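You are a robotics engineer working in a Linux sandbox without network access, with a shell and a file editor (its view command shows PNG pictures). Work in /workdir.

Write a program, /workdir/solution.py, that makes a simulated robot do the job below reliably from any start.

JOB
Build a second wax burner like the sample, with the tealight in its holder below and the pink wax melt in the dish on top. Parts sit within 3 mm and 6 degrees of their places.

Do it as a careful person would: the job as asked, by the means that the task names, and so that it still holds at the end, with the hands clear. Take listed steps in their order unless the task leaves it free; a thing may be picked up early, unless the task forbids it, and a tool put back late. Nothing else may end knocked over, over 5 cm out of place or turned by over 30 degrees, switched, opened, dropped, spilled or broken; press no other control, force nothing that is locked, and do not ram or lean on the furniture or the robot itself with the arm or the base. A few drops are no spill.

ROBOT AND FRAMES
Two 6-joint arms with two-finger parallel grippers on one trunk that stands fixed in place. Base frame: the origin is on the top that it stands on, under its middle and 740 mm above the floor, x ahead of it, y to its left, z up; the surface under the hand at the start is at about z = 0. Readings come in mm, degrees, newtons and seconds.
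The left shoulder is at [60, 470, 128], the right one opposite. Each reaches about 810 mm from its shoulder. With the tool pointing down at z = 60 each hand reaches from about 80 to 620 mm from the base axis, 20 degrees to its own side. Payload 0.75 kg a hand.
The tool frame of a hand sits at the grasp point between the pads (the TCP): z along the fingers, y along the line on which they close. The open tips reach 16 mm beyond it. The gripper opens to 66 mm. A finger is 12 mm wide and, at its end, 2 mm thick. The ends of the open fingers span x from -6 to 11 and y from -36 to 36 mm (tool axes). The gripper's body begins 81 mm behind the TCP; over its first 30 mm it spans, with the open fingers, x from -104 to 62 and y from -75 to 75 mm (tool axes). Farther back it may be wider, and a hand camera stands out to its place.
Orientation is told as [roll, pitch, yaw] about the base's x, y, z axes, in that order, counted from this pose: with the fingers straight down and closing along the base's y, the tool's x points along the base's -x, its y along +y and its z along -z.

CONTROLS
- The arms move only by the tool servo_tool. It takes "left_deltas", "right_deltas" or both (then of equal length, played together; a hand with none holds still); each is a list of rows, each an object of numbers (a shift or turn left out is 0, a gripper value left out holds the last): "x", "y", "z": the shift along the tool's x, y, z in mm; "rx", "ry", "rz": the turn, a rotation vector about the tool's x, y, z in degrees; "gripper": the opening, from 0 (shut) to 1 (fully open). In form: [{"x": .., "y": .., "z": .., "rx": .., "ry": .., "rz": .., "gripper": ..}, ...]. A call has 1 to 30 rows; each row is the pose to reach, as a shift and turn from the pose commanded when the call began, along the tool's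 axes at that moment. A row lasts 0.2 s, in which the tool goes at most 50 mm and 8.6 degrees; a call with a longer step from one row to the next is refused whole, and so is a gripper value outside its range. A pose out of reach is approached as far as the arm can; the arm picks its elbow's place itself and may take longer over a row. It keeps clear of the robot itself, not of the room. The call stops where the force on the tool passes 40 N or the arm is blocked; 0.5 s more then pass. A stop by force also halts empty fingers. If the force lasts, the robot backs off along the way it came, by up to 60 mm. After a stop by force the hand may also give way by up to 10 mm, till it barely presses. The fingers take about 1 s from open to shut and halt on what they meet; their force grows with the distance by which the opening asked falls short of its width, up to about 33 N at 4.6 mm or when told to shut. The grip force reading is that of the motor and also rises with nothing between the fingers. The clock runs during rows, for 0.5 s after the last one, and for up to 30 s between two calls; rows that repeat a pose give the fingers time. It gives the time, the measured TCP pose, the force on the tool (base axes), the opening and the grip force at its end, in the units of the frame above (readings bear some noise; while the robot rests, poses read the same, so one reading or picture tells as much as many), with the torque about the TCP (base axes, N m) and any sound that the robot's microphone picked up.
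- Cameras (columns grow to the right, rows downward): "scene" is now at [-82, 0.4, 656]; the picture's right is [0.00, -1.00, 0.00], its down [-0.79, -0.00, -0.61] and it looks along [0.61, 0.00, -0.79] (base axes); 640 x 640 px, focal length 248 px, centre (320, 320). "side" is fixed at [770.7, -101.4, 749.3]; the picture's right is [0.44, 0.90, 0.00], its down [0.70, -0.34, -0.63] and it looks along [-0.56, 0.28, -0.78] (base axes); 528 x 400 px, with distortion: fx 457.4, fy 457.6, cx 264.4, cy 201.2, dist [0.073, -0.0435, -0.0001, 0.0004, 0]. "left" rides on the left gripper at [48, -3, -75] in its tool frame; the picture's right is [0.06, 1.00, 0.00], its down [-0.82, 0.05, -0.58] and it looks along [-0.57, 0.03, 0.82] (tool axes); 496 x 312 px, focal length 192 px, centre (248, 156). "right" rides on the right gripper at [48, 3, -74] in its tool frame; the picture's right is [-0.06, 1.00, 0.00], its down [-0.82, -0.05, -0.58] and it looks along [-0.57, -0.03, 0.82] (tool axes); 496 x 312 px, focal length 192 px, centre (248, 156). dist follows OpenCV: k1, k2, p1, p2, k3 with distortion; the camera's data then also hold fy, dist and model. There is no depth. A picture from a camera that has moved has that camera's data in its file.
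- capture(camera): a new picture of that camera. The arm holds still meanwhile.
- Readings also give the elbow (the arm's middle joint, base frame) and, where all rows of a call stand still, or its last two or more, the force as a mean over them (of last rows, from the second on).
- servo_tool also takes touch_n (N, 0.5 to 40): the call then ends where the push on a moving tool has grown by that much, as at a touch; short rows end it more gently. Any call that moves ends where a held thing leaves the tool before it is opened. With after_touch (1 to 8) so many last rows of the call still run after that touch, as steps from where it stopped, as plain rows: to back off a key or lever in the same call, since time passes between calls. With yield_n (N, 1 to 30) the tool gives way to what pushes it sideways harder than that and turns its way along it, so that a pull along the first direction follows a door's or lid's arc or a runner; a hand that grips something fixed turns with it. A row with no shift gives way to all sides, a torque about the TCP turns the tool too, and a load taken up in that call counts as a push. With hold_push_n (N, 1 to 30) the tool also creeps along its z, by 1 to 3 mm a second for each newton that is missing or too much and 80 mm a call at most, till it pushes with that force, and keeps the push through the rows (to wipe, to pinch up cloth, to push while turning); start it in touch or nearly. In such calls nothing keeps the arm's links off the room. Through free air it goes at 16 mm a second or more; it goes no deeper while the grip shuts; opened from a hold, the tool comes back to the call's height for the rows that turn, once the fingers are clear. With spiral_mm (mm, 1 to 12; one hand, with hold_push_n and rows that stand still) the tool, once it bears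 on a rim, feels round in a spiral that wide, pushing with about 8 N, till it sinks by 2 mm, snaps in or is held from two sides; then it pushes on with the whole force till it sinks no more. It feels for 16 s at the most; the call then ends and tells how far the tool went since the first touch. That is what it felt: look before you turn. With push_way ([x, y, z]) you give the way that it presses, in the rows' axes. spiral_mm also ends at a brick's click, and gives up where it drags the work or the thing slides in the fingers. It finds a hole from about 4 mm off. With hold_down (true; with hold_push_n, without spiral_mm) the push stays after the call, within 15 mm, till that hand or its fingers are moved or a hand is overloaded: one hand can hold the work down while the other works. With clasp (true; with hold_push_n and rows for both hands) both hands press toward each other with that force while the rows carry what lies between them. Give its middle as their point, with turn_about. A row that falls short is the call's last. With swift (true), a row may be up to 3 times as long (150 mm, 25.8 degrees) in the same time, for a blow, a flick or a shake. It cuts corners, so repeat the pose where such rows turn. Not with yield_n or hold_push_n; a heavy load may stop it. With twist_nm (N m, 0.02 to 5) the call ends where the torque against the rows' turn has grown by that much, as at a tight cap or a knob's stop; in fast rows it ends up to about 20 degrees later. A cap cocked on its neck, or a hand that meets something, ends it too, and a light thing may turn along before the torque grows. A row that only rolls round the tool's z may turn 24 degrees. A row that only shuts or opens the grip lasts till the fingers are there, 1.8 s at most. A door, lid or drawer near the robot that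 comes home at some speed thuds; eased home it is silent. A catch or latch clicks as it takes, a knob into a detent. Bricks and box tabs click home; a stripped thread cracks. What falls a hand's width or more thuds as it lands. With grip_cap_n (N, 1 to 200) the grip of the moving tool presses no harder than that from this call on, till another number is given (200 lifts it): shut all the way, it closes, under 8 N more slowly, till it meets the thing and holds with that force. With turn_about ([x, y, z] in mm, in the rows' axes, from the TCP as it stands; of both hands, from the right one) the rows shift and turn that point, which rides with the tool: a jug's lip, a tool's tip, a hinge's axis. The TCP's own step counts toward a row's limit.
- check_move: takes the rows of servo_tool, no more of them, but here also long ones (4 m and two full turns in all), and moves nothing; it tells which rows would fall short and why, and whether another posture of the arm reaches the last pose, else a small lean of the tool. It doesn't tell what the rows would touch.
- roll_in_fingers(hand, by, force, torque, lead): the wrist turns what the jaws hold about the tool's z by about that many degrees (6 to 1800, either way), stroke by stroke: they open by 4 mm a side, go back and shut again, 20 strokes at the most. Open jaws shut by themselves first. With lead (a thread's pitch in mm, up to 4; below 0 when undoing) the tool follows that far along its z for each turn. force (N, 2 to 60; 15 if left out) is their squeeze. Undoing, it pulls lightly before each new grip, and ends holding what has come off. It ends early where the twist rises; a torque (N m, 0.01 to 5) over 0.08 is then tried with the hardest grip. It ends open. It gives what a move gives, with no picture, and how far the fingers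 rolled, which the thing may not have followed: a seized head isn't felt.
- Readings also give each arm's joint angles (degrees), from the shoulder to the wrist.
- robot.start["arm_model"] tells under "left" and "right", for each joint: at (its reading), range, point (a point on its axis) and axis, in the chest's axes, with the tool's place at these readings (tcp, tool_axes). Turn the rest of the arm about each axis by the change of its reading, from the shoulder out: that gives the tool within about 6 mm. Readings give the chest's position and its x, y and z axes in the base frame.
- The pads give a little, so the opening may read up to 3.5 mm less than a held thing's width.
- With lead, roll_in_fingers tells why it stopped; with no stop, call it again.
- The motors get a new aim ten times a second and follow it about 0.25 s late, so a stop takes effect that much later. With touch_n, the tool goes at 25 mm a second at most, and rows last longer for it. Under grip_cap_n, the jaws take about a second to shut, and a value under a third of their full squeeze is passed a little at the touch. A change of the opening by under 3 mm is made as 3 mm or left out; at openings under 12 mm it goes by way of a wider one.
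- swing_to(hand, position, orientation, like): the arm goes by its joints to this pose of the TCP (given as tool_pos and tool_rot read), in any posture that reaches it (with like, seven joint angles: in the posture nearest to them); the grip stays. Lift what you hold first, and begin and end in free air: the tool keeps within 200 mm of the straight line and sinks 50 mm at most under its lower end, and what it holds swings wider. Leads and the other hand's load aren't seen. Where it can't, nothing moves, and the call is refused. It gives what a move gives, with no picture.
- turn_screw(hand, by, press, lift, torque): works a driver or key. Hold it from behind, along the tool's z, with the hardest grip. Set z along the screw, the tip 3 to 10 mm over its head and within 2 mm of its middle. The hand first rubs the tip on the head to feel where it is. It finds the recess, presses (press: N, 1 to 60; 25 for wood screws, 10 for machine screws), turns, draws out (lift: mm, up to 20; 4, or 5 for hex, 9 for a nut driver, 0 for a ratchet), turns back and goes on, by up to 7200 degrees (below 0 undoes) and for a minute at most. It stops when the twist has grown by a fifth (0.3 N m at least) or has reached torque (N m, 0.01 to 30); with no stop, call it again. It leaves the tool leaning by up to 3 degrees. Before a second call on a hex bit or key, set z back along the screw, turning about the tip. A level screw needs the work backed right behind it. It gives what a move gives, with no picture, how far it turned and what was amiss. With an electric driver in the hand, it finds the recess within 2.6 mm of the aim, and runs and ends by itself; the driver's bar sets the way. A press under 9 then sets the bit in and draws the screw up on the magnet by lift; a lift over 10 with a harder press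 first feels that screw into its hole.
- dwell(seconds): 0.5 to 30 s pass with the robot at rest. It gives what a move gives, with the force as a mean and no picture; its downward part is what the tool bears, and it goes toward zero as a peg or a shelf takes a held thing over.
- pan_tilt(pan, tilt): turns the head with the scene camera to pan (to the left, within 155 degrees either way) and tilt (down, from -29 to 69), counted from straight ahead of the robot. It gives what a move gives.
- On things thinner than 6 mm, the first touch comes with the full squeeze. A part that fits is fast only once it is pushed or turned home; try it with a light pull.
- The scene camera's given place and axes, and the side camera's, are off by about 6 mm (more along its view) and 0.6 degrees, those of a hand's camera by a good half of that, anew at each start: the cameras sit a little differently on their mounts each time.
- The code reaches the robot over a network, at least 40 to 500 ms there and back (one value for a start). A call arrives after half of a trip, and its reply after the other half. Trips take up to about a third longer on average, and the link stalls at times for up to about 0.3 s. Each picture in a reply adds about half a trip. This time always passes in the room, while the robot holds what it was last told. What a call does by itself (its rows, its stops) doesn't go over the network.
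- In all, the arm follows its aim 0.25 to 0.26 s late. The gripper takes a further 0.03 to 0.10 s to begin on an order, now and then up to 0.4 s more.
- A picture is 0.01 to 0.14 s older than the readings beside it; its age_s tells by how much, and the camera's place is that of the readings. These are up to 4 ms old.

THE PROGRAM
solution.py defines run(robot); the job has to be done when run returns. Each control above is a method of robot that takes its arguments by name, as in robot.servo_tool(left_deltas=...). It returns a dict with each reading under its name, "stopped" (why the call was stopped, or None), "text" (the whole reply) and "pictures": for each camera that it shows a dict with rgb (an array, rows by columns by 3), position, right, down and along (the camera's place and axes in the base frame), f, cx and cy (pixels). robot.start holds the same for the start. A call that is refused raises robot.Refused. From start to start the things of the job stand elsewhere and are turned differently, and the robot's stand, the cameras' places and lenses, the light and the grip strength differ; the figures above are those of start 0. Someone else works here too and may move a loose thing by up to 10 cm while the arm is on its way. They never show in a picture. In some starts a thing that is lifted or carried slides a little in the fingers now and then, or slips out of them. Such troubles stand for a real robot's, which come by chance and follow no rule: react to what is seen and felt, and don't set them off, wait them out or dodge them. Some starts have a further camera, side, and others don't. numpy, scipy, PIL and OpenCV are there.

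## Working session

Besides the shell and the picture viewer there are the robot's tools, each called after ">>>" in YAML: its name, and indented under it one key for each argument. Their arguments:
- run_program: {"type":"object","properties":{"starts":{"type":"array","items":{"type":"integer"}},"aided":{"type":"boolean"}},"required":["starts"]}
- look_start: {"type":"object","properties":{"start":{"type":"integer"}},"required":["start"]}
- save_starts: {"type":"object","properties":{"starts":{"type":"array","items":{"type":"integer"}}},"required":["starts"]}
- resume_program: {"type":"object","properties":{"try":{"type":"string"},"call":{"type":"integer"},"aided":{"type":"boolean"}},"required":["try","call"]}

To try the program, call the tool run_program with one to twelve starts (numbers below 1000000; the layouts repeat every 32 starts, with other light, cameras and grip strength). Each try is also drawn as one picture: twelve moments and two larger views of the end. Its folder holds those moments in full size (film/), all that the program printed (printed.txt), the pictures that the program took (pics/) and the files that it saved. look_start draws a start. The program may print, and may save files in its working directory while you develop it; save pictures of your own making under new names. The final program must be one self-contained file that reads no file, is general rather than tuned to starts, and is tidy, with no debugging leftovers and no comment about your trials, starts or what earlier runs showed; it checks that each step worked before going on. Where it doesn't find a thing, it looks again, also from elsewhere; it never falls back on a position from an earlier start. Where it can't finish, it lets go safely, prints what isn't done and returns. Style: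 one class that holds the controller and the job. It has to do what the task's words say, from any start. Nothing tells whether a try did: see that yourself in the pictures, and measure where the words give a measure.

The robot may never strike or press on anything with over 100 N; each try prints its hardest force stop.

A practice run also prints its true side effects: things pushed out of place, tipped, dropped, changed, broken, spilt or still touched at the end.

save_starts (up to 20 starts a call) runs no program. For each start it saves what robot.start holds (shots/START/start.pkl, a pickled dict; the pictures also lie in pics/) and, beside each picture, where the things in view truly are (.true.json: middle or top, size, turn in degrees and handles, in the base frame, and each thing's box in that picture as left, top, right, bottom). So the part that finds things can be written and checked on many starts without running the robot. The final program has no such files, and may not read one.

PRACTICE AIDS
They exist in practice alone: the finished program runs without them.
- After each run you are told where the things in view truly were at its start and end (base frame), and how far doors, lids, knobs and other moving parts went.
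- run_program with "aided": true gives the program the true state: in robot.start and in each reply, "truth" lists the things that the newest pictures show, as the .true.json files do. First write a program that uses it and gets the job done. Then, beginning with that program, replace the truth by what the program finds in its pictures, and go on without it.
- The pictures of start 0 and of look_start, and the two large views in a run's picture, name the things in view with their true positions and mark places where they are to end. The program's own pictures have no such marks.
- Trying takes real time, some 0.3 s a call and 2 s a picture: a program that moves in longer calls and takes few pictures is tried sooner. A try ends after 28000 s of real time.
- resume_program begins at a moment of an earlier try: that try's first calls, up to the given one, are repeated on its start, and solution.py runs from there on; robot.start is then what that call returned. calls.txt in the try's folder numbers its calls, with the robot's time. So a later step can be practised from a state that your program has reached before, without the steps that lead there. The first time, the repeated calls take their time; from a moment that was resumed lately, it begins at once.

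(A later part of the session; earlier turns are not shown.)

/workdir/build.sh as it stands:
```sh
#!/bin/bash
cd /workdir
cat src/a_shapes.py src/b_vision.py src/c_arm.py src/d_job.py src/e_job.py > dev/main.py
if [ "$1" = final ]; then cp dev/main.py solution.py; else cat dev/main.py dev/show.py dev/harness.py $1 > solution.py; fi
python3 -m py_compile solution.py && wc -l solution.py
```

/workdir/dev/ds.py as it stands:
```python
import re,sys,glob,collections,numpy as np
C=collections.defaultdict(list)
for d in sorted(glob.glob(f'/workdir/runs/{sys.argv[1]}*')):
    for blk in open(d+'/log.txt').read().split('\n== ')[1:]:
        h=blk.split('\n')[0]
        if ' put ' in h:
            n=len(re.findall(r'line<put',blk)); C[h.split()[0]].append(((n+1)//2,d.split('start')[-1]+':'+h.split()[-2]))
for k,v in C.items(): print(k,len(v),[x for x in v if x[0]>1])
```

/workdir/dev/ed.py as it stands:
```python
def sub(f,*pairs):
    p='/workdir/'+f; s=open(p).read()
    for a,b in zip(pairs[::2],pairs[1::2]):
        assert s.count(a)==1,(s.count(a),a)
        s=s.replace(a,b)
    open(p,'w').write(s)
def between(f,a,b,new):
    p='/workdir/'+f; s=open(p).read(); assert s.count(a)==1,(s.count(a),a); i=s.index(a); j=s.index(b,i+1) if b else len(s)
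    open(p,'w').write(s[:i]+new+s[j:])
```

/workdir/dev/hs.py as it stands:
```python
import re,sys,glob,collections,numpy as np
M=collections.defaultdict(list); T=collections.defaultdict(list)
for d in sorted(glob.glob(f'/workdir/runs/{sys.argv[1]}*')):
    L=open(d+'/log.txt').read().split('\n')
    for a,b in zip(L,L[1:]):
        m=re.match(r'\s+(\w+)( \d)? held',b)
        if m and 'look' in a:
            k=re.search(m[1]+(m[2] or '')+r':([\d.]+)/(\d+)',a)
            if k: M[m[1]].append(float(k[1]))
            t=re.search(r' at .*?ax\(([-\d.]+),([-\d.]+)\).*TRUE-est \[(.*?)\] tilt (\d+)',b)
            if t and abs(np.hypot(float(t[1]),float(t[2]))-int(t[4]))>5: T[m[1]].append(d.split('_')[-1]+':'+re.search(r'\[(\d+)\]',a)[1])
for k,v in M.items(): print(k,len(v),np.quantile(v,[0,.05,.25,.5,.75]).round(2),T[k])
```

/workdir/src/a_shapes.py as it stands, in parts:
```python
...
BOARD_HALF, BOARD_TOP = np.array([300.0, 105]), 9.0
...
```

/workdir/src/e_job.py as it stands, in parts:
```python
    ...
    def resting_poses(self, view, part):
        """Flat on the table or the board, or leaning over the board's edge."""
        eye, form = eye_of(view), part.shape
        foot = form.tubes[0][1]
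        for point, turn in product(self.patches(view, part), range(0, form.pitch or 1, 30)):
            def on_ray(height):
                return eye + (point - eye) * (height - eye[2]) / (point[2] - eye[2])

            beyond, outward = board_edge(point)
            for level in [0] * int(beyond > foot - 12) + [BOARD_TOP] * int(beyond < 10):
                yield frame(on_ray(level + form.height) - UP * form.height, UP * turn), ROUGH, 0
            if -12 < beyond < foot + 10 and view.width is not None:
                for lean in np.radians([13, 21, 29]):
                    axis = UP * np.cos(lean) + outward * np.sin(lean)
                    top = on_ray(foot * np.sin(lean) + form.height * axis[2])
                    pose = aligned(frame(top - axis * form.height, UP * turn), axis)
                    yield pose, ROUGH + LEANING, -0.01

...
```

View /workdir/pics/z.png

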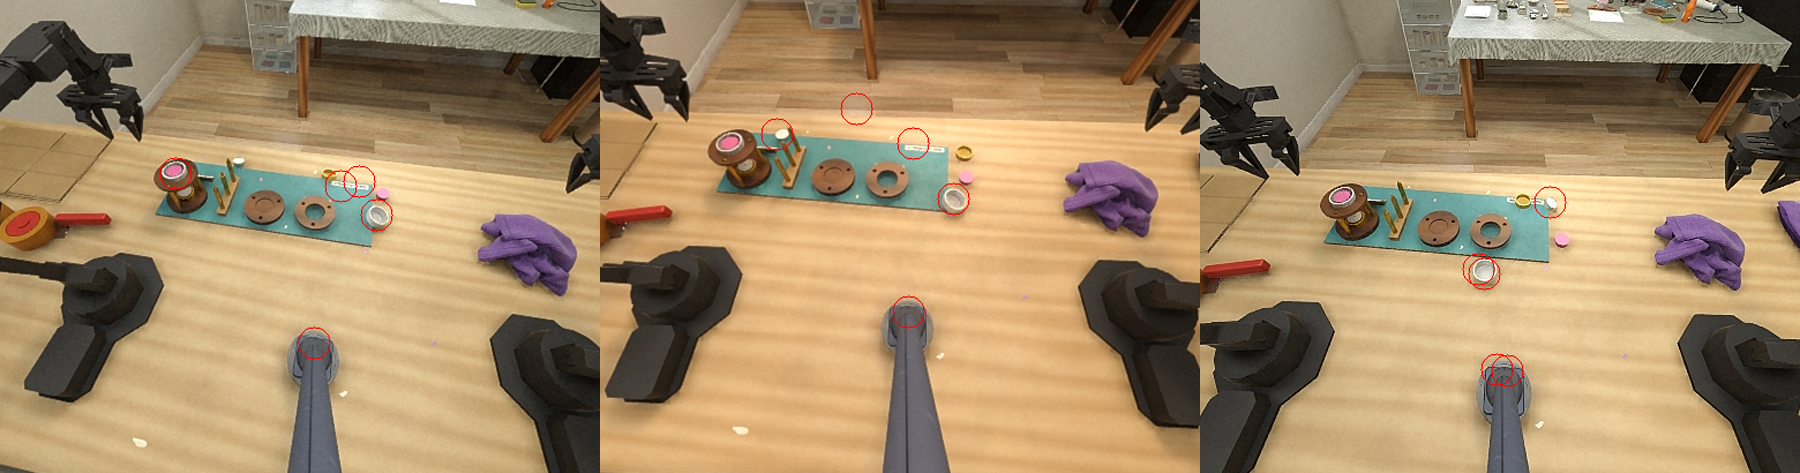

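```bash
cd /workdir/dev; python3 - <<'E'
from ed import *
sub('src/e_job.py',"[0] * int(beyond > foot - 12) + [BOARD_TOP] * int(beyond < 10)","[0] * int(beyond > 0) + [BOARD_TOP] * int(beyond < 12)")
E
cd ..; ./build.sh; python3 dev/v2.py | sed -E 's/\[.*\] \[.*\] \[/[/' | grep -E "NONE| [0-9]{3}| [2-9][0-9]'"
```

```text
1760 solution.py
5 ['holder 1', 'tealight 5', 'dish 1', 'melt NONE'] 0.9
7 ['holder NONE', 'tealight 1', 'dish 1', 'melt 1'] 1.0
14 ['holder NONE', 'tealight 2', 'dish 13', 'melt 3'] 1.0
15 ['holder 1', 'tealight 175', 'dish 1', 'melt 1'] 1.0
```

>>> run_program:
  starts: [26,28,29,30,31,0,2,5,6,7,11,12]
  aided: true

```text
start 26: the program ran to its end; ended at 396 s after 245 calls; force stops 0; side effects: none; picture: runs/017_start26/film.png
truly, at the start (base frame, mm): burner base middle [339.0, 199.0, 18.0], turned 87.0 degrees; brass leg middle [417.0, 307.0, 65.0], turned 87.0 degrees; brass leg middle [368.0, 310.0, 65.0], turned 87.0 degrees; brass leg middle [318.0, 312.0, 65.0], turned 87.0 degrees; tealight holder middle [446.0, 183.0, 18.0], turned 179.0 degrees; white tealight middle [433.0, 10.0, 21.0], turned 103.0 degrees; burner ring middle [334.0, 57.0, 23.0], turned 87.0 degrees; melt dish middle [264.0, -83.0, 22.0], turned -16.0 degrees; pink wax melt middle [450.0, -86.0, 18.0], turned -120.0 degrees; teal kit board middle [377.0, 197.0, 15.0], turned 87.0 degrees; sample burner middle [349.0, 427.0, 70.0], turned 87.0 degrees
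truly, at the end (base frame, mm): burner base middle [339.0, 199.0, 18.0], turned 87.0 degrees; brass leg middle [362.0, 234.0, 67.0], turned 41.0 degrees; brass leg middle [358.0, 161.0, 67.0], turned 57.0 degrees; brass leg middle [297.0, 201.0, 67.0], turned 83.0 degrees; tealight holder middle [338.0, 199.0, 31.0], turned 164.0 degrees; white tealight middle [338.0, 198.0, 38.0], turned 116.0 degrees; burner ring middle [339.0, 199.0, 112.0], turned 87.0 degrees; melt dish middle [339.0, 199.0, 118.0], turned -2.0 degrees; pink wax melt middle [338.0, 199.0, 118.0], turned -63.0 degrees; sample burner middle [349.0, 427.0, 70.0], turned 87.0 degrees; purple t-shirt middle [334.0, -502.0, 33.0], its own corners (two of the hem, then the upper outer ends) [[361.0, -458.0, 35.0], [370.0, -481.0, 1.0], [328.0, -542.0, 1.0], [310.0, -385.0, 11.0]], the middle of its top edge [272.0, -495.0, 2.0], 18% lying open; teal kit board middle [377.0, 197.0, 15.0], turned 87.0 degrees; red tape gun middle [196.0, 729.0, 29.0], turned 100.0 degrees
[245]The burner is built. calls 245 time 396.0 cpu 44

start 28: the program ran to its end; ended at 441 s after 234 calls; force stops 0; side effects: none; picture: runs/017_start28/film.png
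truly, at the start (base frame, mm): burner base middle [365.0, 244.0, 18.0], turned 89.0 degrees; brass leg middle [440.0, 355.0, 65.0], turned 89.0 degrees; brass leg middle [390.0, 356.0, 65.0], turned 89.0 degrees; brass leg middle [340.0, 357.0, 65.0], turned 89.0 degrees; tealight holder middle [520.0, 24.0, 14.0], turned 152.0 degrees; white tealight middle [247.0, -59.0, 12.0], turned 23.0 degrees; burner ring middle [367.0, 102.0, 23.0], turned 89.0 degrees; melt dish middle [353.0, -50.0, 22.0], turned -167.0 degrees; pink wax melt middle [430.0, -9.0, 18.0], turned 89.0 degrees; sample burner middle [366.0, 472.0, 70.0], turned 89.0 degrees; teal kit board middle [403.0, 244.0, 15.0], turned 89.0 degrees
truly, at the end (base frame, mm): burner base middle [366.0, 244.0, 18.0], turned 89.0 degrees; brass leg middle [388.0, 280.0, 67.0], turned 104.0 degrees; brass leg middle [386.0, 208.0, 67.0], turned 74.0 degrees; brass leg middle [324.0, 245.0, 67.0], turned 75.0 degrees; tealight holder middle [366.0, 244.0, 31.0], turned -149.0 degrees; white tealight middle [366.0, 244.0, 38.0], turned 50.0 degrees; burner ring middle [366.0, 244.0, 112.0], turned 89.0 degrees; melt dish middle [367.0, 244.0, 118.0], turned -166.0 degrees; pink wax melt middle [366.0, 245.0, 118.0], turned 105.0 degrees; sample burner middle [367.0, 472.0, 70.0], turned 89.0 degrees; purple t-shirt middle [334.0, -502.0, 33.0], its own corners (two of the hem, then the upper outer ends) [[361.0, -458.0, 35.0], [370.0, -481.0, 1.0], [328.0, -542.0, 1.0], [310.0, -385.0, 11.0]], the middle of its top edge [272.0, -495.0, 2.0], 18% lying open; teal kit board middle [404.0, 244.0, 15.0], turned 89.0 degrees; red tape gun middle [196.0, 729.0, 29.0], turned 100.0 degrees
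[234]The burner is built. calls 234 time 440.8 cpu 41

start 29: the program ran to its end; ended at 451 s after 257 calls; force stops 0; side effects: none; picture: runs/017_start29/film.png
truly, at the start (base frame, mm): burner base middle [347.0, 170.0, 18.0], turned 90.0 degrees; brass leg middle [420.0, 282.0, 65.0], turned 90.0 degrees; brass leg middle [370.0, 282.0, 65.0], turned 90.0 degrees; brass leg middle [320.0, 282.0, 65.0], turned 90.0 degrees; tealight holder middle [521.0, -1.0, 9.0], turned -88.0 degrees; white tealight middle [508.0, -92.0, 16.0], turned -104.0 degrees; burner ring middle [350.0, 28.0, 23.0], turned 90.0 degrees; melt dish middle [284.0, -84.0, 22.0], turned 160.0 degrees; pink wax melt middle [375.0, -141.0, 14.0], turned -133.0 degrees; teal kit board middle [385.0, 170.0, 15.0], turned 90.0 degrees; sample burner middle [345.0, 398.0, 70.0], turned 90.0 degrees
truly, at the end (base frame, mm): burner base middle [347.0, 170.0, 18.0], turned 90.0 degrees; brass leg middle [369.0, 206.0, 67.0], turned 59.0 degrees; brass leg middle [368.0, 133.0, 67.0], turned 75.0 degrees; brass leg middle [306.0, 170.0, 67.0], turned 76.0 degrees; tealight holder middle [347.0, 171.0, 31.0], turned -90.0 degrees; white tealight middle [348.0, 171.0, 38.0], turned -62.0 degrees; burner ring middle [348.0, 170.0, 112.0], turned -151.0 degrees; melt dish middle [347.0, 171.0, 118.0], turned -170.0 degrees; pink wax melt middle [347.0, 172.0, 118.0], turned -1.0 degrees; sample burner middle [345.0, 398.0, 70.0], turned 90.0 degrees; purple t-shirt middle [334.0, -502.0, 33.0], its own corners (two of the hem, then the upper outer ends) [[361.0, -458.0, 35.0], [370.0, -481.0, 1.0], [328.0, -542.0, 1.0], [310.0, -385.0, 11.0]], the middle of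 its top edge [272.0, -495.0, 2.0], 18% lying open; red tape gun middle [196.0, 729.0, 29.0], turned 100.0 degrees; teal kit board middle [385.0, 170.0, 15.0], turned 90.0 degrees
[16]the holder lies otherwise than was thought | [257]The burner is built. calls 257 time 450.5 cpu 48

start 30: the program ran to its end; ended at 381 s after 236 calls; force stops 0; side effects: none; picture: runs/017_start30/film.png
truly, at the start (base frame, mm): burner base middle [203.0, 30.0, 18.0], turned -90.0 degrees; brass leg middle [130.0, -82.0, 65.0], turned -90.0 degrees; brass leg middle [180.0, -82.0, 65.0], turned -90.0 degrees; brass leg middle [230.0, -82.0, 65.0], turned -90.0 degrees; tealight holder middle [103.0, 88.0, 18.0], turned -90.0 degrees; white tealight middle [29.0, 247.0, 12.0], turned -29.0 degrees; burner ring middle [200.0, 172.0, 23.0], turned -90.0 degrees; melt dish middle [303.0, 289.0, 13.0], turned 12.0 degrees; pink wax melt middle [107.0, 223.0, 18.0], turned -113.0 degrees; red tape gun middle [354.0, -529.0, 29.0], turned -80.0 degrees; brown shipping carton left top flap middle [220.0, -660.0, 9.0], turned to 0.0 degrees (shut 90.0, open 0.0); sample burner middle [205.0, -198.0, 70.0], turned -90.0 degrees; brown shipping carton left wall middle [130.0, -660.0, 9.0], turned to 2.0 degrees (shut 90.0, open 0.0); carton leaflet middle [619.0, -780.0, 133.0], turned -90.0 degrees; brown shipping carton middle [130.0, -695.0, 2.0], turned -90.0 degrees; purple t-shirt middle [215.0, 702.0, 33.0], its own corners (two of the hem, then the upper outer ends) [[189.0, 658.0, 35.0], [180.0, 681.0, 1.0], [222.0, 742.0, 1.0], [240.0, 585.0, 11.0]], the middle of its top edge [278.0, 695.0, 2.0], 18% lying open
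truly, at the end (base frame, mm): burner base middle [203.0, 29.0, 18.0], turned -90.0 degrees; brass leg middle [182.0, -7.0, 67.0], turned -105.0 degrees; brass leg middle [183.0, 66.0, 67.0], turned -75.0 degrees; brass leg middle [245.0, 28.0, 67.0], turned -60.0 degrees; tealight holder middle [203.0, 30.0, 31.0], turned -59.0 degrees; white tealight middle [203.0, 30.0, 38.0], turned 73.0 degrees; burner ring middle [203.0, 29.0, 112.0], turned -91.0 degrees; melt dish middle [204.0, 29.0, 118.0], turned 41.0 degrees; pink wax melt middle [204.0, 31.0, 118.0], turned -120.0 degrees; red tape gun middle [354.0, -529.0, 29.0], turned -80.0 degrees; brown shipping carton left top flap middle [220.0, -660.0, 9.0], turned to 0.0 degrees (shut 90.0, open 0.0); purple t-shirt middle [215.0, 702.0, 33.0], its own corners (two of the hem, then the upper outer ends) [[189.0, 658.0, 35.0], [180.0, 681.0, 1.0], [222.0, 742.0, 1.0], [240.0, 585.0, 11.0]], the middle of its top edge [278.0, 695.0, 2.0], 18% lying open; brown shipping carton front top flap middle [224.0, -695.0, 2.0], turned to 0.0 degrees (shut 90.0, open 0.0); sample burner middle [205.0, -198.0, 70.0], turned -90.0 degrees; brown shipping carton left wall middle [130.0, -660.0, 9.0], turned to 2.0 degrees (shut 90.0, open 0.0); brown shipping carton middle [130.0, -695.0, 2.0], turned -90.0 degrees
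truly, parts that move: brown shipping carton left top flap turns from 90 (shut) to 0 (open) degrees: 0 at the start, 0 to 0 on the way, 0 at the end; brown shipping carton left wall turns from 90 (shut) to 0 (open) degrees: 2 at the start, 2 to 2 on the way, 2 at the end; brown shipping carton left bottom flap turns from 90 (shut) to 0 (open) degrees: 0 at the start, 0 to 0 on the way, 0 at the end; brown shipping carton front top flap turns from 90 (shut) to 0 (open) degrees: 0 at the start, 0 to 0 on the way, 0 at the end
[236]The burner is built. calls 236 time 381.2 cpu 42

start 31: the program ran to its end; ended at 520 s after 317 calls; force stops 0; side effects: none; picture: runs/017_start31/film.png
truly, at the start (base frame, mm): burner base middle [384.0, 206.0, 18.0], turned 87.0 degrees; brass leg middle [463.0, 313.0, 65.0], turned 87.0 degrees; brass leg middle [413.0, 316.0, 65.0], turned 87.0 degrees; brass leg middle [364.0, 319.0, 65.0], turned 87.0 degrees; tealight holder middle [518.0, -91.0, 16.0], turned -142.0 degrees; white tealight middle [265.0, 19.0, 12.0], turned -2.0 degrees; burner ring middle [378.0, 64.0, 23.0], turned 87.0 degrees; melt dish middle [407.0, -101.0, 21.0], turned -172.0 degrees; pink wax melt middle [492.0, -1.0, 18.0], turned 95.0 degrees; sample burner middle [395.0, 433.0, 70.0], turned 87.0 degrees; teal kit board middle [422.0, 203.0, 15.0], turned 87.0 degrees
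truly, at the end (base frame, mm): burner base middle [384.0, 205.0, 18.0], turned 87.0 degrees; brass leg middle [408.0, 240.0, 67.0], turned 101.0 degrees; brass leg middle [403.0, 168.0, 67.0], turned 71.0 degrees; brass leg middle [342.0, 208.0, 67.0], turned 57.0 degrees; tealight holder middle [384.0, 205.0, 31.0], turned -76.0 degrees; white tealight middle [384.0, 205.0, 38.0], turned -2.0 degrees; burner ring middle [384.0, 205.0, 112.0], turned 87.0 degrees; melt dish middle [385.0, 205.0, 118.0], turned -80.0 degrees; pink wax melt middle [385.0, 207.0, 118.0], turned 162.0 degrees; sample burner middle [395.0, 433.0, 70.0], turned 87.0 degrees; purple t-shirt middle [334.0, -502.0, 33.0], its own corners (two of the hem, then the upper outer ends) [[361.0, -458.0, 35.0], [370.0, -481.0, 1.0], [328.0, -542.0, 1.0], [310.0, -385.0, 11.0]], the middle of its top edge [272.0, -495.0, 2.0], 18% lying open; teal kit board middle [422.0, 203.0, 15.0], turned 87.0 degrees; red tape gun middle [196.0, 729.0, 29.0], turned 100.0 degrees
[184]the ring slipped out of the fingers | [317]The burner is built. calls 317 time 520.4 cpu 62

start 0: the program ran to its end; ended at 390 s after 241 calls; force stops 0; side effects: none; picture: runs/017_start0/film.png
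truly, at the start (base frame, mm): burner base middle [368.0, 184.0, 18.0], turned 86.0 degrees; brass leg middle [448.0, 291.0, 65.0], turned 86.0 degrees; brass leg middle [398.0, 294.0, 65.0], turned 86.0 degrees; brass leg middle [348.0, 297.0, 65.0], turned 86.0 degrees; tealight holder middle [465.0, 120.0, 18.0], turned 86.0 degrees; white tealight middle [377.0, -91.0, 21.0], turned 53.0 degrees; burner ring middle [363.0, 42.0, 23.0], turned 86.0 degrees; melt dish middle [251.0, -108.0, 13.0], turned -75.0 degrees; pink wax melt middle [452.0, -67.0, 18.0], turned -41.0 degrees; sample burner middle [380.0, 412.0, 70.0], turned 86.0 degrees; teal kit board middle [406.0, 182.0, 15.0], turned 86.0 degrees
truly, at the end (base frame, mm): burner base middle [369.0, 183.0, 18.0], turned 86.0 degrees; brass leg middle [393.0, 218.0, 67.0], turned 56.0 degrees; brass leg middle [388.0, 145.0, 67.0], turned 71.0 degrees; brass leg middle [328.0, 186.0, 67.0], turned 65.0 degrees; tealight holder middle [369.0, 182.0, 31.0], turned 88.0 degrees; white tealight middle [370.0, 182.0, 38.0], turned 83.0 degrees; burner ring middle [370.0, 183.0, 112.0], turned 86.0 degrees; melt dish middle [370.0, 183.0, 118.0], turned -60.0 degrees; pink wax melt middle [369.0, 184.0, 118.0], turned 11.0 degrees; sample burner middle [380.0, 412.0, 70.0], turned 86.0 degrees; purple t-shirt middle [334.0, -502.0, 33.0], its own corners (two of the hem, then the upper outer ends) [[361.0, -458.0, 35.0], [370.0, -481.0, 1.0], [328.0, -542.0, 1.0], [310.0, -385.0, 11.0]], the middle of its top edge [272.0, -495.0, 2.0], 18% lying open; teal kit board middle [406.0, 182.0, 15.0], turned 86.0 degrees; red tape gun middle [196.0, 729.0, 29.0], turned 100.0 degrees
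[159]the dish lies otherwise than was thought | [241]The burner is built. calls 241 time 390.0 cpu 48

start 2: the program ran to its end; ended at 548 s after 284 calls; force stops 0; side effects: none; picture: runs/017_start2/film.png
truly, at the start (base frame, mm): burner base middle [347.0, 170.0, 18.0], turned 90.0 degrees; brass leg middle [420.0, 282.0, 65.0], turned 90.0 degrees; brass leg middle [370.0, 282.0, 65.0], turned 90.0 degrees; brass leg middle [320.0, 282.0, 65.0], turned 90.0 degrees; tealight holder middle [447.0, 112.0, 18.0], turned 90.0 degrees; white tealight middle [509.0, -67.0, 16.0], turned 90.0 degrees; burner ring middle [350.0, 28.0, 23.0], turned 90.0 degrees; melt dish middle [312.0, -139.0, 20.0], turned -135.0 degrees; pink wax melt middle [427.0, -139.0, 15.0], turned -87.0 degrees; sample burner middle [345.0, 398.0, 70.0], turned 90.0 degrees; teal kit board middle [385.0, 170.0, 15.0], turned 90.0 degrees
truly, at the end (base frame, mm): burner base middle [347.0, 170.0, 18.0], turned 90.0 degrees; brass leg middle [368.0, 206.0, 67.0], turned 60.0 degrees; brass leg middle [368.0, 134.0, 67.0], turned 68.0 degrees; brass leg middle [306.0, 170.0, 67.0], turned 61.0 degrees; tealight holder middle [347.0, 171.0, 31.0], turned 90.0 degrees; white tealight middle [347.0, 171.0, 38.0], turned 153.0 degrees; burner ring middle [348.0, 170.0, 112.0], turned -151.0 degrees; melt dish middle [347.0, 170.0, 118.0], turned -71.0 degrees; pink wax melt middle [347.0, 169.0, 118.0], turned 44.0 degrees; sample burner middle [345.0, 398.0, 70.0], turned 90.0 degrees; purple t-shirt middle [334.0, -502.0, 33.0], its own corners (two of the hem, then the upper outer ends) [[361.0, -458.0, 35.0], [370.0, -481.0, 1.0], [328.0, -542.0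, 1.0], [310.0, -385.0, 11.0]], the middle of its top edge [272.0, -495.0, 2.0], 18% lying open; red tape gun middle [196.0, 729.0, 29.0], turned 100.0 degrees; teal kit board middle [385.0, 170.0, 15.0], turned 90.0 degrees
[89]the leg 1 slipped out of the fingers | [284]The burner is built. calls 284 time 548.1 cpu 55

start 5: the program ran to its end; ended at 438 s after 270 calls; force stops 0; side effects: none; picture: runs/017_start5/film.png
truly, at the start (base frame, mm): burner base middle [359.0, 241.0, 18.0], turned 84.0 degrees; brass leg middle [444.0, 344.0, 65.0], turned 84.0 degrees; brass leg middle [394.0, 350.0, 65.0], turned 84.0 degrees; brass leg middle [345.0, 355.0, 65.0], turned 84.0 degrees; tealight holder middle [453.0, 172.0, 18.0], turned 84.0 degrees; white tealight middle [420.0, -84.0, 16.0], turned -126.0 degrees; burner ring middle [347.0, 99.0, 23.0], turned 84.0 degrees; melt dish middle [256.0, 4.0, 20.0], turned 78.0 degrees; pink wax melt middle [492.0, 44.0, 15.0], turned -177.0 degrees; sample burner middle [382.0, 468.0, 70.0], turned 84.0 degrees; teal kit board middle [397.0, 237.0, 15.0], turned 84.0 degrees; red tape gun middle [196.0, 729.0, 29.0], turned 100.0 degrees
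truly, at the end (base frame, mm): burner base middle [360.0, 241.0, 18.0], turned 84.0 degrees; brass leg middle [385.0, 275.0, 67.0], turned 98.0 degrees; brass leg middle [377.0, 202.0, 67.0], turned 68.0 degrees; brass leg middle [318.0, 245.0, 67.0], turned 70.0 degrees; tealight holder middle [360.0, 241.0, 31.0], turned 84.0 degrees; white tealight middle [360.0, 241.0, 38.0], turned -83.0 degrees; burner ring middle [360.0, 241.0, 112.0], turned 84.0 degrees; melt dish middle [359.0, 241.0, 118.0], turned 126.0 degrees; pink wax melt middle [358.0, 242.0, 118.0], turned -142.0 degrees; sample burner middle [382.0, 468.0, 70.0], turned 84.0 degrees; purple t-shirt middle [334.0, -502.0, 33.0], its own corners (two of the hem, then the upper outer ends) [[361.0, -458.0, 35.0], [370.0, -481.0, 1.0], [328.0, -542.0, 1.0], [310.0, -385.0, 11.0]], the middle of its top edge [272.0, -495.0, 2.0], 18% lying open; teal kit board middle [397.0, 237.0, 15.0], turned 84.0 degrees; red tape gun middle [196.0, 729.0, 29.0], turned 100.0 degrees
[270]The burner is built. calls 270 time 438.0 cpu 49

start 6: the program ran to its end; ended at 477 s after 251 calls; force stops 0; side effects: none; picture: runs/017_start6/film.png
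truly, at the start (base frame, mm): burner base middle [357.0, 162.0, 18.0], turned 89.0 degrees; brass leg middle [432.0, 273.0, 65.0], turned 89.0 degrees; brass leg middle [382.0, 274.0, 65.0], turned 89.0 degrees; brass leg middle [332.0, 274.0, 65.0], turned 89.0 degrees; tealight holder middle [485.0, 3.0, 18.0], turned 89.0 degrees; white tealight middle [246.0, -85.0, 12.0], turned -40.0 degrees; burner ring middle [358.0, 20.0, 23.0], turned 89.0 degrees; melt dish middle [492.0, -70.0, 22.0], turned 84.0 degrees; pink wax melt middle [407.0, -120.0, 18.0], turned 28.0 degrees; sample burner middle [358.0, 390.0, 70.0], turned 89.0 degrees; teal kit board middle [395.0, 161.0, 15.0], turned 89.0 degrees
truly, at the end (base frame, mm): burner base middle [358.0, 161.0, 18.0], turned 89.0 degrees; brass leg middle [380.0, 197.0, 67.0], turned 58.0 degrees; brass leg middle [378.0, 125.0, 67.0], turned 73.0 degrees; brass leg middle [316.0, 162.0, 67.0], turned 75.0 degrees; tealight holder middle [359.0, 161.0, 31.0], turned 58.0 degrees; white tealight middle [358.0, 161.0, 38.0], turned -57.0 degrees; burner ring middle [358.0, 162.0, 112.0], turned -152.0 degrees; melt dish middle [357.0, 162.0, 118.0], turned 128.0 degrees; pink wax melt middle [356.0, 162.0, 118.0], turned 88.0 degrees; sample burner middle [358.0, 390.0, 70.0], turned 89.0 degrees; purple t-shirt middle [334.0, -502.0, 33.0], its own corners (two of the hem, then the upper outer ends) [[361.0, -458.0, 35.0], [370.0, -481.0, 1.0], [328.0, -542.0, 1.0], [310.0, -385.0, 11.0]], the middle of its top edge [272.0, -495.0, 2.0], 18% lying open; teal kit board middle [395.0, 161.0, 15.0], turned 89.0 degrees; red tape gun middle [196.0, 729.0, 29.0], turned 100.0 degrees
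[16]the holder lies otherwise than was thought | [251]The burner is built. calls 251 time 476.8 cpu 49

start 7: the program ran to its end; ended at 364 s after 228 calls; force stops 0; side effects: none; picture: runs/017_start7/film.png
truly, at the start (base frame, mm): burner base middle [206.0, 50.0, 18.0], turned -90.0 degrees; brass leg middle [133.0, -62.0, 65.0], turned -90.0 degrees; brass leg middle [183.0, -62.0, 65.0], turned -90.0 degrees; brass leg middle [233.0, -62.0, 65.0], turned -90.0 degrees; tealight holder middle [106.0, 108.0, 18.0], turned -90.0 degrees; white tealight middle [102.0, 190.0, 21.0], turned -90.0 degrees; burner ring middle [203.0, 192.0, 23.0], turned -90.0 degrees; melt dish middle [256.0, 347.0, 22.0], turned -16.0 degrees; pink wax melt middle [35.0, 204.0, 9.0], turned 159.0 degrees; red tape gun middle [354.0, -529.0, 29.0], turned -80.0 degrees; brown shipping carton left top flap middle [220.0, -660.0, 9.0], turned to 0.0 degrees (shut 90.0, open 0.0); brown shipping carton front top flap middle [224.0, -695.0, 2.0], turned to 0.0 degrees (shut 90.0, open 0.0); sample burner middle [208.0, -178.0, 70.0], turned -90.0 degrees; brown shipping carton left wall middle [130.0, -660.0, 9.0], turned to 2.0 degrees (shut 90.0, open 0.0); purple t-shirt middle [215.0, 702.0, 33.0], its own corners (two of the hem, then the upper outer ends) [[189.0, 658.0, 35.0], [180.0, 681.0, 1.0], [222.0, 742.0, 1.0], [240.0, 585.0, 11.0]], the middle of its top edge [278.0, 695.0, 2.0], 18% lying open; carton leaflet middle [619.0, -780.0, 133.0], turned -90.0 degrees
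truly, at the end (base frame, mm): burner base middle [206.0, 50.0, 18.0], turned -90.0 degrees; brass leg middle [185.0, 14.0, 67.0], turned -105.0 degrees; brass leg middle [185.0, 86.0, 67.0], turned -104.0 degrees; brass leg middle [248.0, 50.0, 67.0], turned 164.0 degrees; tealight holder middle [207.0, 51.0, 31.0], turned -61.0 degrees; white tealight middle [207.0, 50.0, 38.0], turned -134.0 degrees; burner ring middle [206.0, 49.0, 112.0], turned -90.0 degrees; melt dish middle [206.0, 49.0, 118.0], turned -60.0 degrees; pink wax melt middle [206.0, 50.0, 118.0], turned -106.0 degrees; red tape gun middle [354.0, -529.0, 29.0], turned -80.0 degrees; brown shipping carton left top flap middle [220.0, -660.0, 9.0], turned to 0.0 degrees (shut 90.0, open 0.0); purple t-shirt middle [215.0, 702.0, 33.0], its own corners (two of the hem, then the upper outer ends) [[189.0, 658.0, 35.0], [180.0, 681.0, 1.0], [222.0, 742.0, 1.0], [240.0, 585.0, 11.0]], the middle of its top edge [278.0, 695.0, 2.0], 18% lying open; brown shipping carton front top flap middle [224.0, -695.0, 2.0], turned to 0.0 degrees (shut 90.0, open 0.0); sample burner middle [208.0, -178.0, 70.0], turned -90.0 degrees; brown shipping carton left wall middle [130.0, -660.0, 9.0], turned to 2.0 degrees (shut 90.0, open 0.0); brown shipping carton middle [130.0, -695.0, 2.0], turned -90.0 degrees
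truly, parts that move: brown shipping carton left top flap turns from 90 (shut) to 0 (open) degrees: 0 at the start, 0 to 0 on the way, 0 at the end; brown shipping carton front top flap turns from 90 (shut) to 0 (open) degrees: 0 at the start, 0 to 0 on the way, 0 at the end; brown shipping carton left wall turns from 90 (shut) to 0 (open) degrees: 2 at the start, 2 to 2 on the way, 2 at the end; brown shipping carton left bottom flap turns from 90 (shut) to 0 (open) degrees: 0 at the start, 0 to 0 on the way, 0 at the end
[228]The burner is built. calls 228 time 364.2 cpu 46

start 11: the program ran to its end; ended at 379 s after 243 calls; force stops 0; side effects: none; picture: runs/017_start11/film.png
truly, at the start (base frame, mm): burner base middle [391.0, 237.0, 18.0], turned 89.0 degrees; brass leg middle [467.0, 347.0, 65.0], turned 89.0 degrees; brass leg middle [417.0, 349.0, 65.0], turned 89.0 degrees; brass leg middle [367.0, 350.0, 65.0], turned 89.0 degrees; tealight holder middle [517.0, 386.0, 18.0], turned -20.0 degrees; white tealight middle [502.0, -116.0, 12.0], turned 57.0 degrees; burner ring middle [391.0, 95.0, 23.0], turned 89.0 degrees; melt dish middle [420.0, -61.0, 22.0], turned 29.0 degrees; pink wax melt middle [253.0, -101.0, 9.0], turned 79.0 degrees; purple t-shirt middle [335.0, -502.0, 33.0], its own corners (two of the hem, then the upper outer ends) [[361.0, -458.0, 35.0], [370.0, -481.0, 1.0], [328.0, -542.0, 1.0], [310.0, -385.0, 11.0]], the middle of its top edge [272.0, -495.0, 2.0], 18% lying open; sample burner middle [394.0, 465.0, 70.0], turned 89.0 degrees; teal kit board middle [429.0, 236.0, 15.0], turned 89.0 degrees
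truly, at the end (base frame, mm): burner base middle [391.0, 237.0, 18.0], turned 89.0 degrees; brass leg middle [413.0, 273.0, 67.0], turned 103.0 degrees; brass leg middle [412.0, 200.0, 67.0], turned 73.0 degrees; brass leg middle [349.0, 238.0, 67.0], turned 59.0 degrees; tealight holder middle [392.0, 238.0, 31.0], turned -50.0 degrees; white tealight middle [392.0, 238.0, 38.0], turned 116.0 degrees; burner ring middle [391.0, 238.0, 112.0], turned 89.0 degrees; melt dish middle [391.0, 238.0, 118.0], turned 60.0 degrees; pink wax melt middle [389.0, 238.0, 118.0], turned 119.0 degrees; sample burner middle [394.0, 465.0, 70.0], turned 89.0 degrees; purple t-shirt middle [335.0, -502.0, 33.0], its own corners (two of the hem, then the upper outer ends) [[361.0, -458.0, 35.0], [370.0, -481.0, 1.0], [328.0, -542.0, 1.0], [310.0, -385.0, 11.0]], the middle of its top edge [272.0, -495.0, 2.0], 18% lying open; teal kit board middle [429.0, 236.0, 15.0], turned 89.0 degrees; red tape gun middle [196.0, 729.0, 29.0], turned 100.0 degrees
[243]The burner is built. calls 243 time 379.1 cpu 41

start 12: the program ran to its end; ended at 538 s after 280 calls; force stops 0; side effects: none; picture: runs/017_start12/film.png
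truly, at the start (base frame, mm): burner base middle [378.0, 189.0, 18.0], turned 89.0 degrees; brass leg middle [453.0, 300.0, 65.0], turned 89.0 degrees; brass leg middle [403.0, 300.0, 65.0], turned 89.0 degrees; brass leg middle [353.0, 301.0, 65.0], turned 89.0 degrees; tealight holder middle [477.0, 129.0, 18.0], turned 89.0 degrees; white tealight middle [446.0, -126.0, 17.0], turned 147.0 degrees; burner ring middle [379.0, 47.0, 23.0], turned 89.0 degrees; melt dish middle [493.0, -31.0, 22.0], turned -158.0 degrees; pink wax melt middle [248.0, 3.0, 9.0], turned 6.0 degrees; sample burner middle [380.0, 417.0, 70.0], turned 89.0 degrees; teal kit board middle [416.0, 188.0, 15.0], turned 89.0 degrees
truly, at the end (base frame, mm): burner base middle [378.0, 189.0, 18.0], turned 89.0 degrees; brass leg middle [400.0, 225.0, 67.0], turned 44.0 degrees; brass leg middle [398.0, 152.0, 67.0], turned 73.0 degrees; brass leg middle [336.0, 190.0, 67.0], turned 61.0 degrees; tealight holder middle [377.0, 189.0, 31.0], turned 74.0 degrees; white tealight middle [377.0, 188.0, 38.0], turned -66.0 degrees; burner ring middle [377.0, 189.0, 112.0], turned 89.0 degrees; melt dish middle [376.0, 189.0, 118.0], turned -114.0 degrees; pink wax melt middle [375.0, 190.0, 118.0], turned 43.0 degrees; sample burner middle [380.0, 417.0, 70.0], turned 89.0 degrees; purple t-shirt middle [334.0, -502.0, 33.0], its own corners (two of the hem, then the upper outer ends) [[361.0, -458.0, 35.0], [370.0, -481.0, 1.0], [328.0, -542.0, 1.0], [310.0, -385.0, 11.0]], the middle of its top edge [272.0, -495.0, 2.0], 18% lying open; teal kit board middle [416.0, 188.0, 15.0], turned 89.0 degrees; red tape gun middle [196.0, 729.0, 29.0], turned 100.0 degrees
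[280]The burner is built. calls 280 time 538.3 cpu 45
```

```bash
cd /workdir; ls; wc -l src/*.py; ls runs | tail -15; cd dev; python hs.py 017 2>&1 | tail -30; python ds.py 017 2>&1 | tail -30
```

```text
__pycache__
build.sh
dev
mont.py
pics
runs
shots
solution.py
src
src_v1
start0
summ.py
  312 src/a_shapes.py
  330 src/b_vision.py
  147 src/c_arm.py
  224 src/d_job.py
  651 src/e_job.py
 1664 total
016_start24
016_start25
016_start27
017_start0
017_start11
017_start12
017_start2
017_start26
017_start28
017_start29
017_start30
017_start31
017_start5
017_start6
017_start7
holder 59 [0.67 0.91 0.94 0.96 0.98] []
tealight 65 [0.78 0.82 0.91 0.95 0.98] ['start30:62']
leg 173 [0.66 0.78 0.86 0.91 0.96] ['start12:145']
ring 52 [0.9  0.92 0.93 0.94 0.96] []
dish 58 [0.75 0.81 0.85 0.91 0.94] []
melt 81 [0.88 0.93 0.96 0.98 1.  ] []
holder 13 [(2, '30:22'), (2, '6:28')]
tealight 15 [(2, '2:58')]
leg 36 [(3, '12:112')]
ring 12 []
dish 14 []
melt 19 []
```

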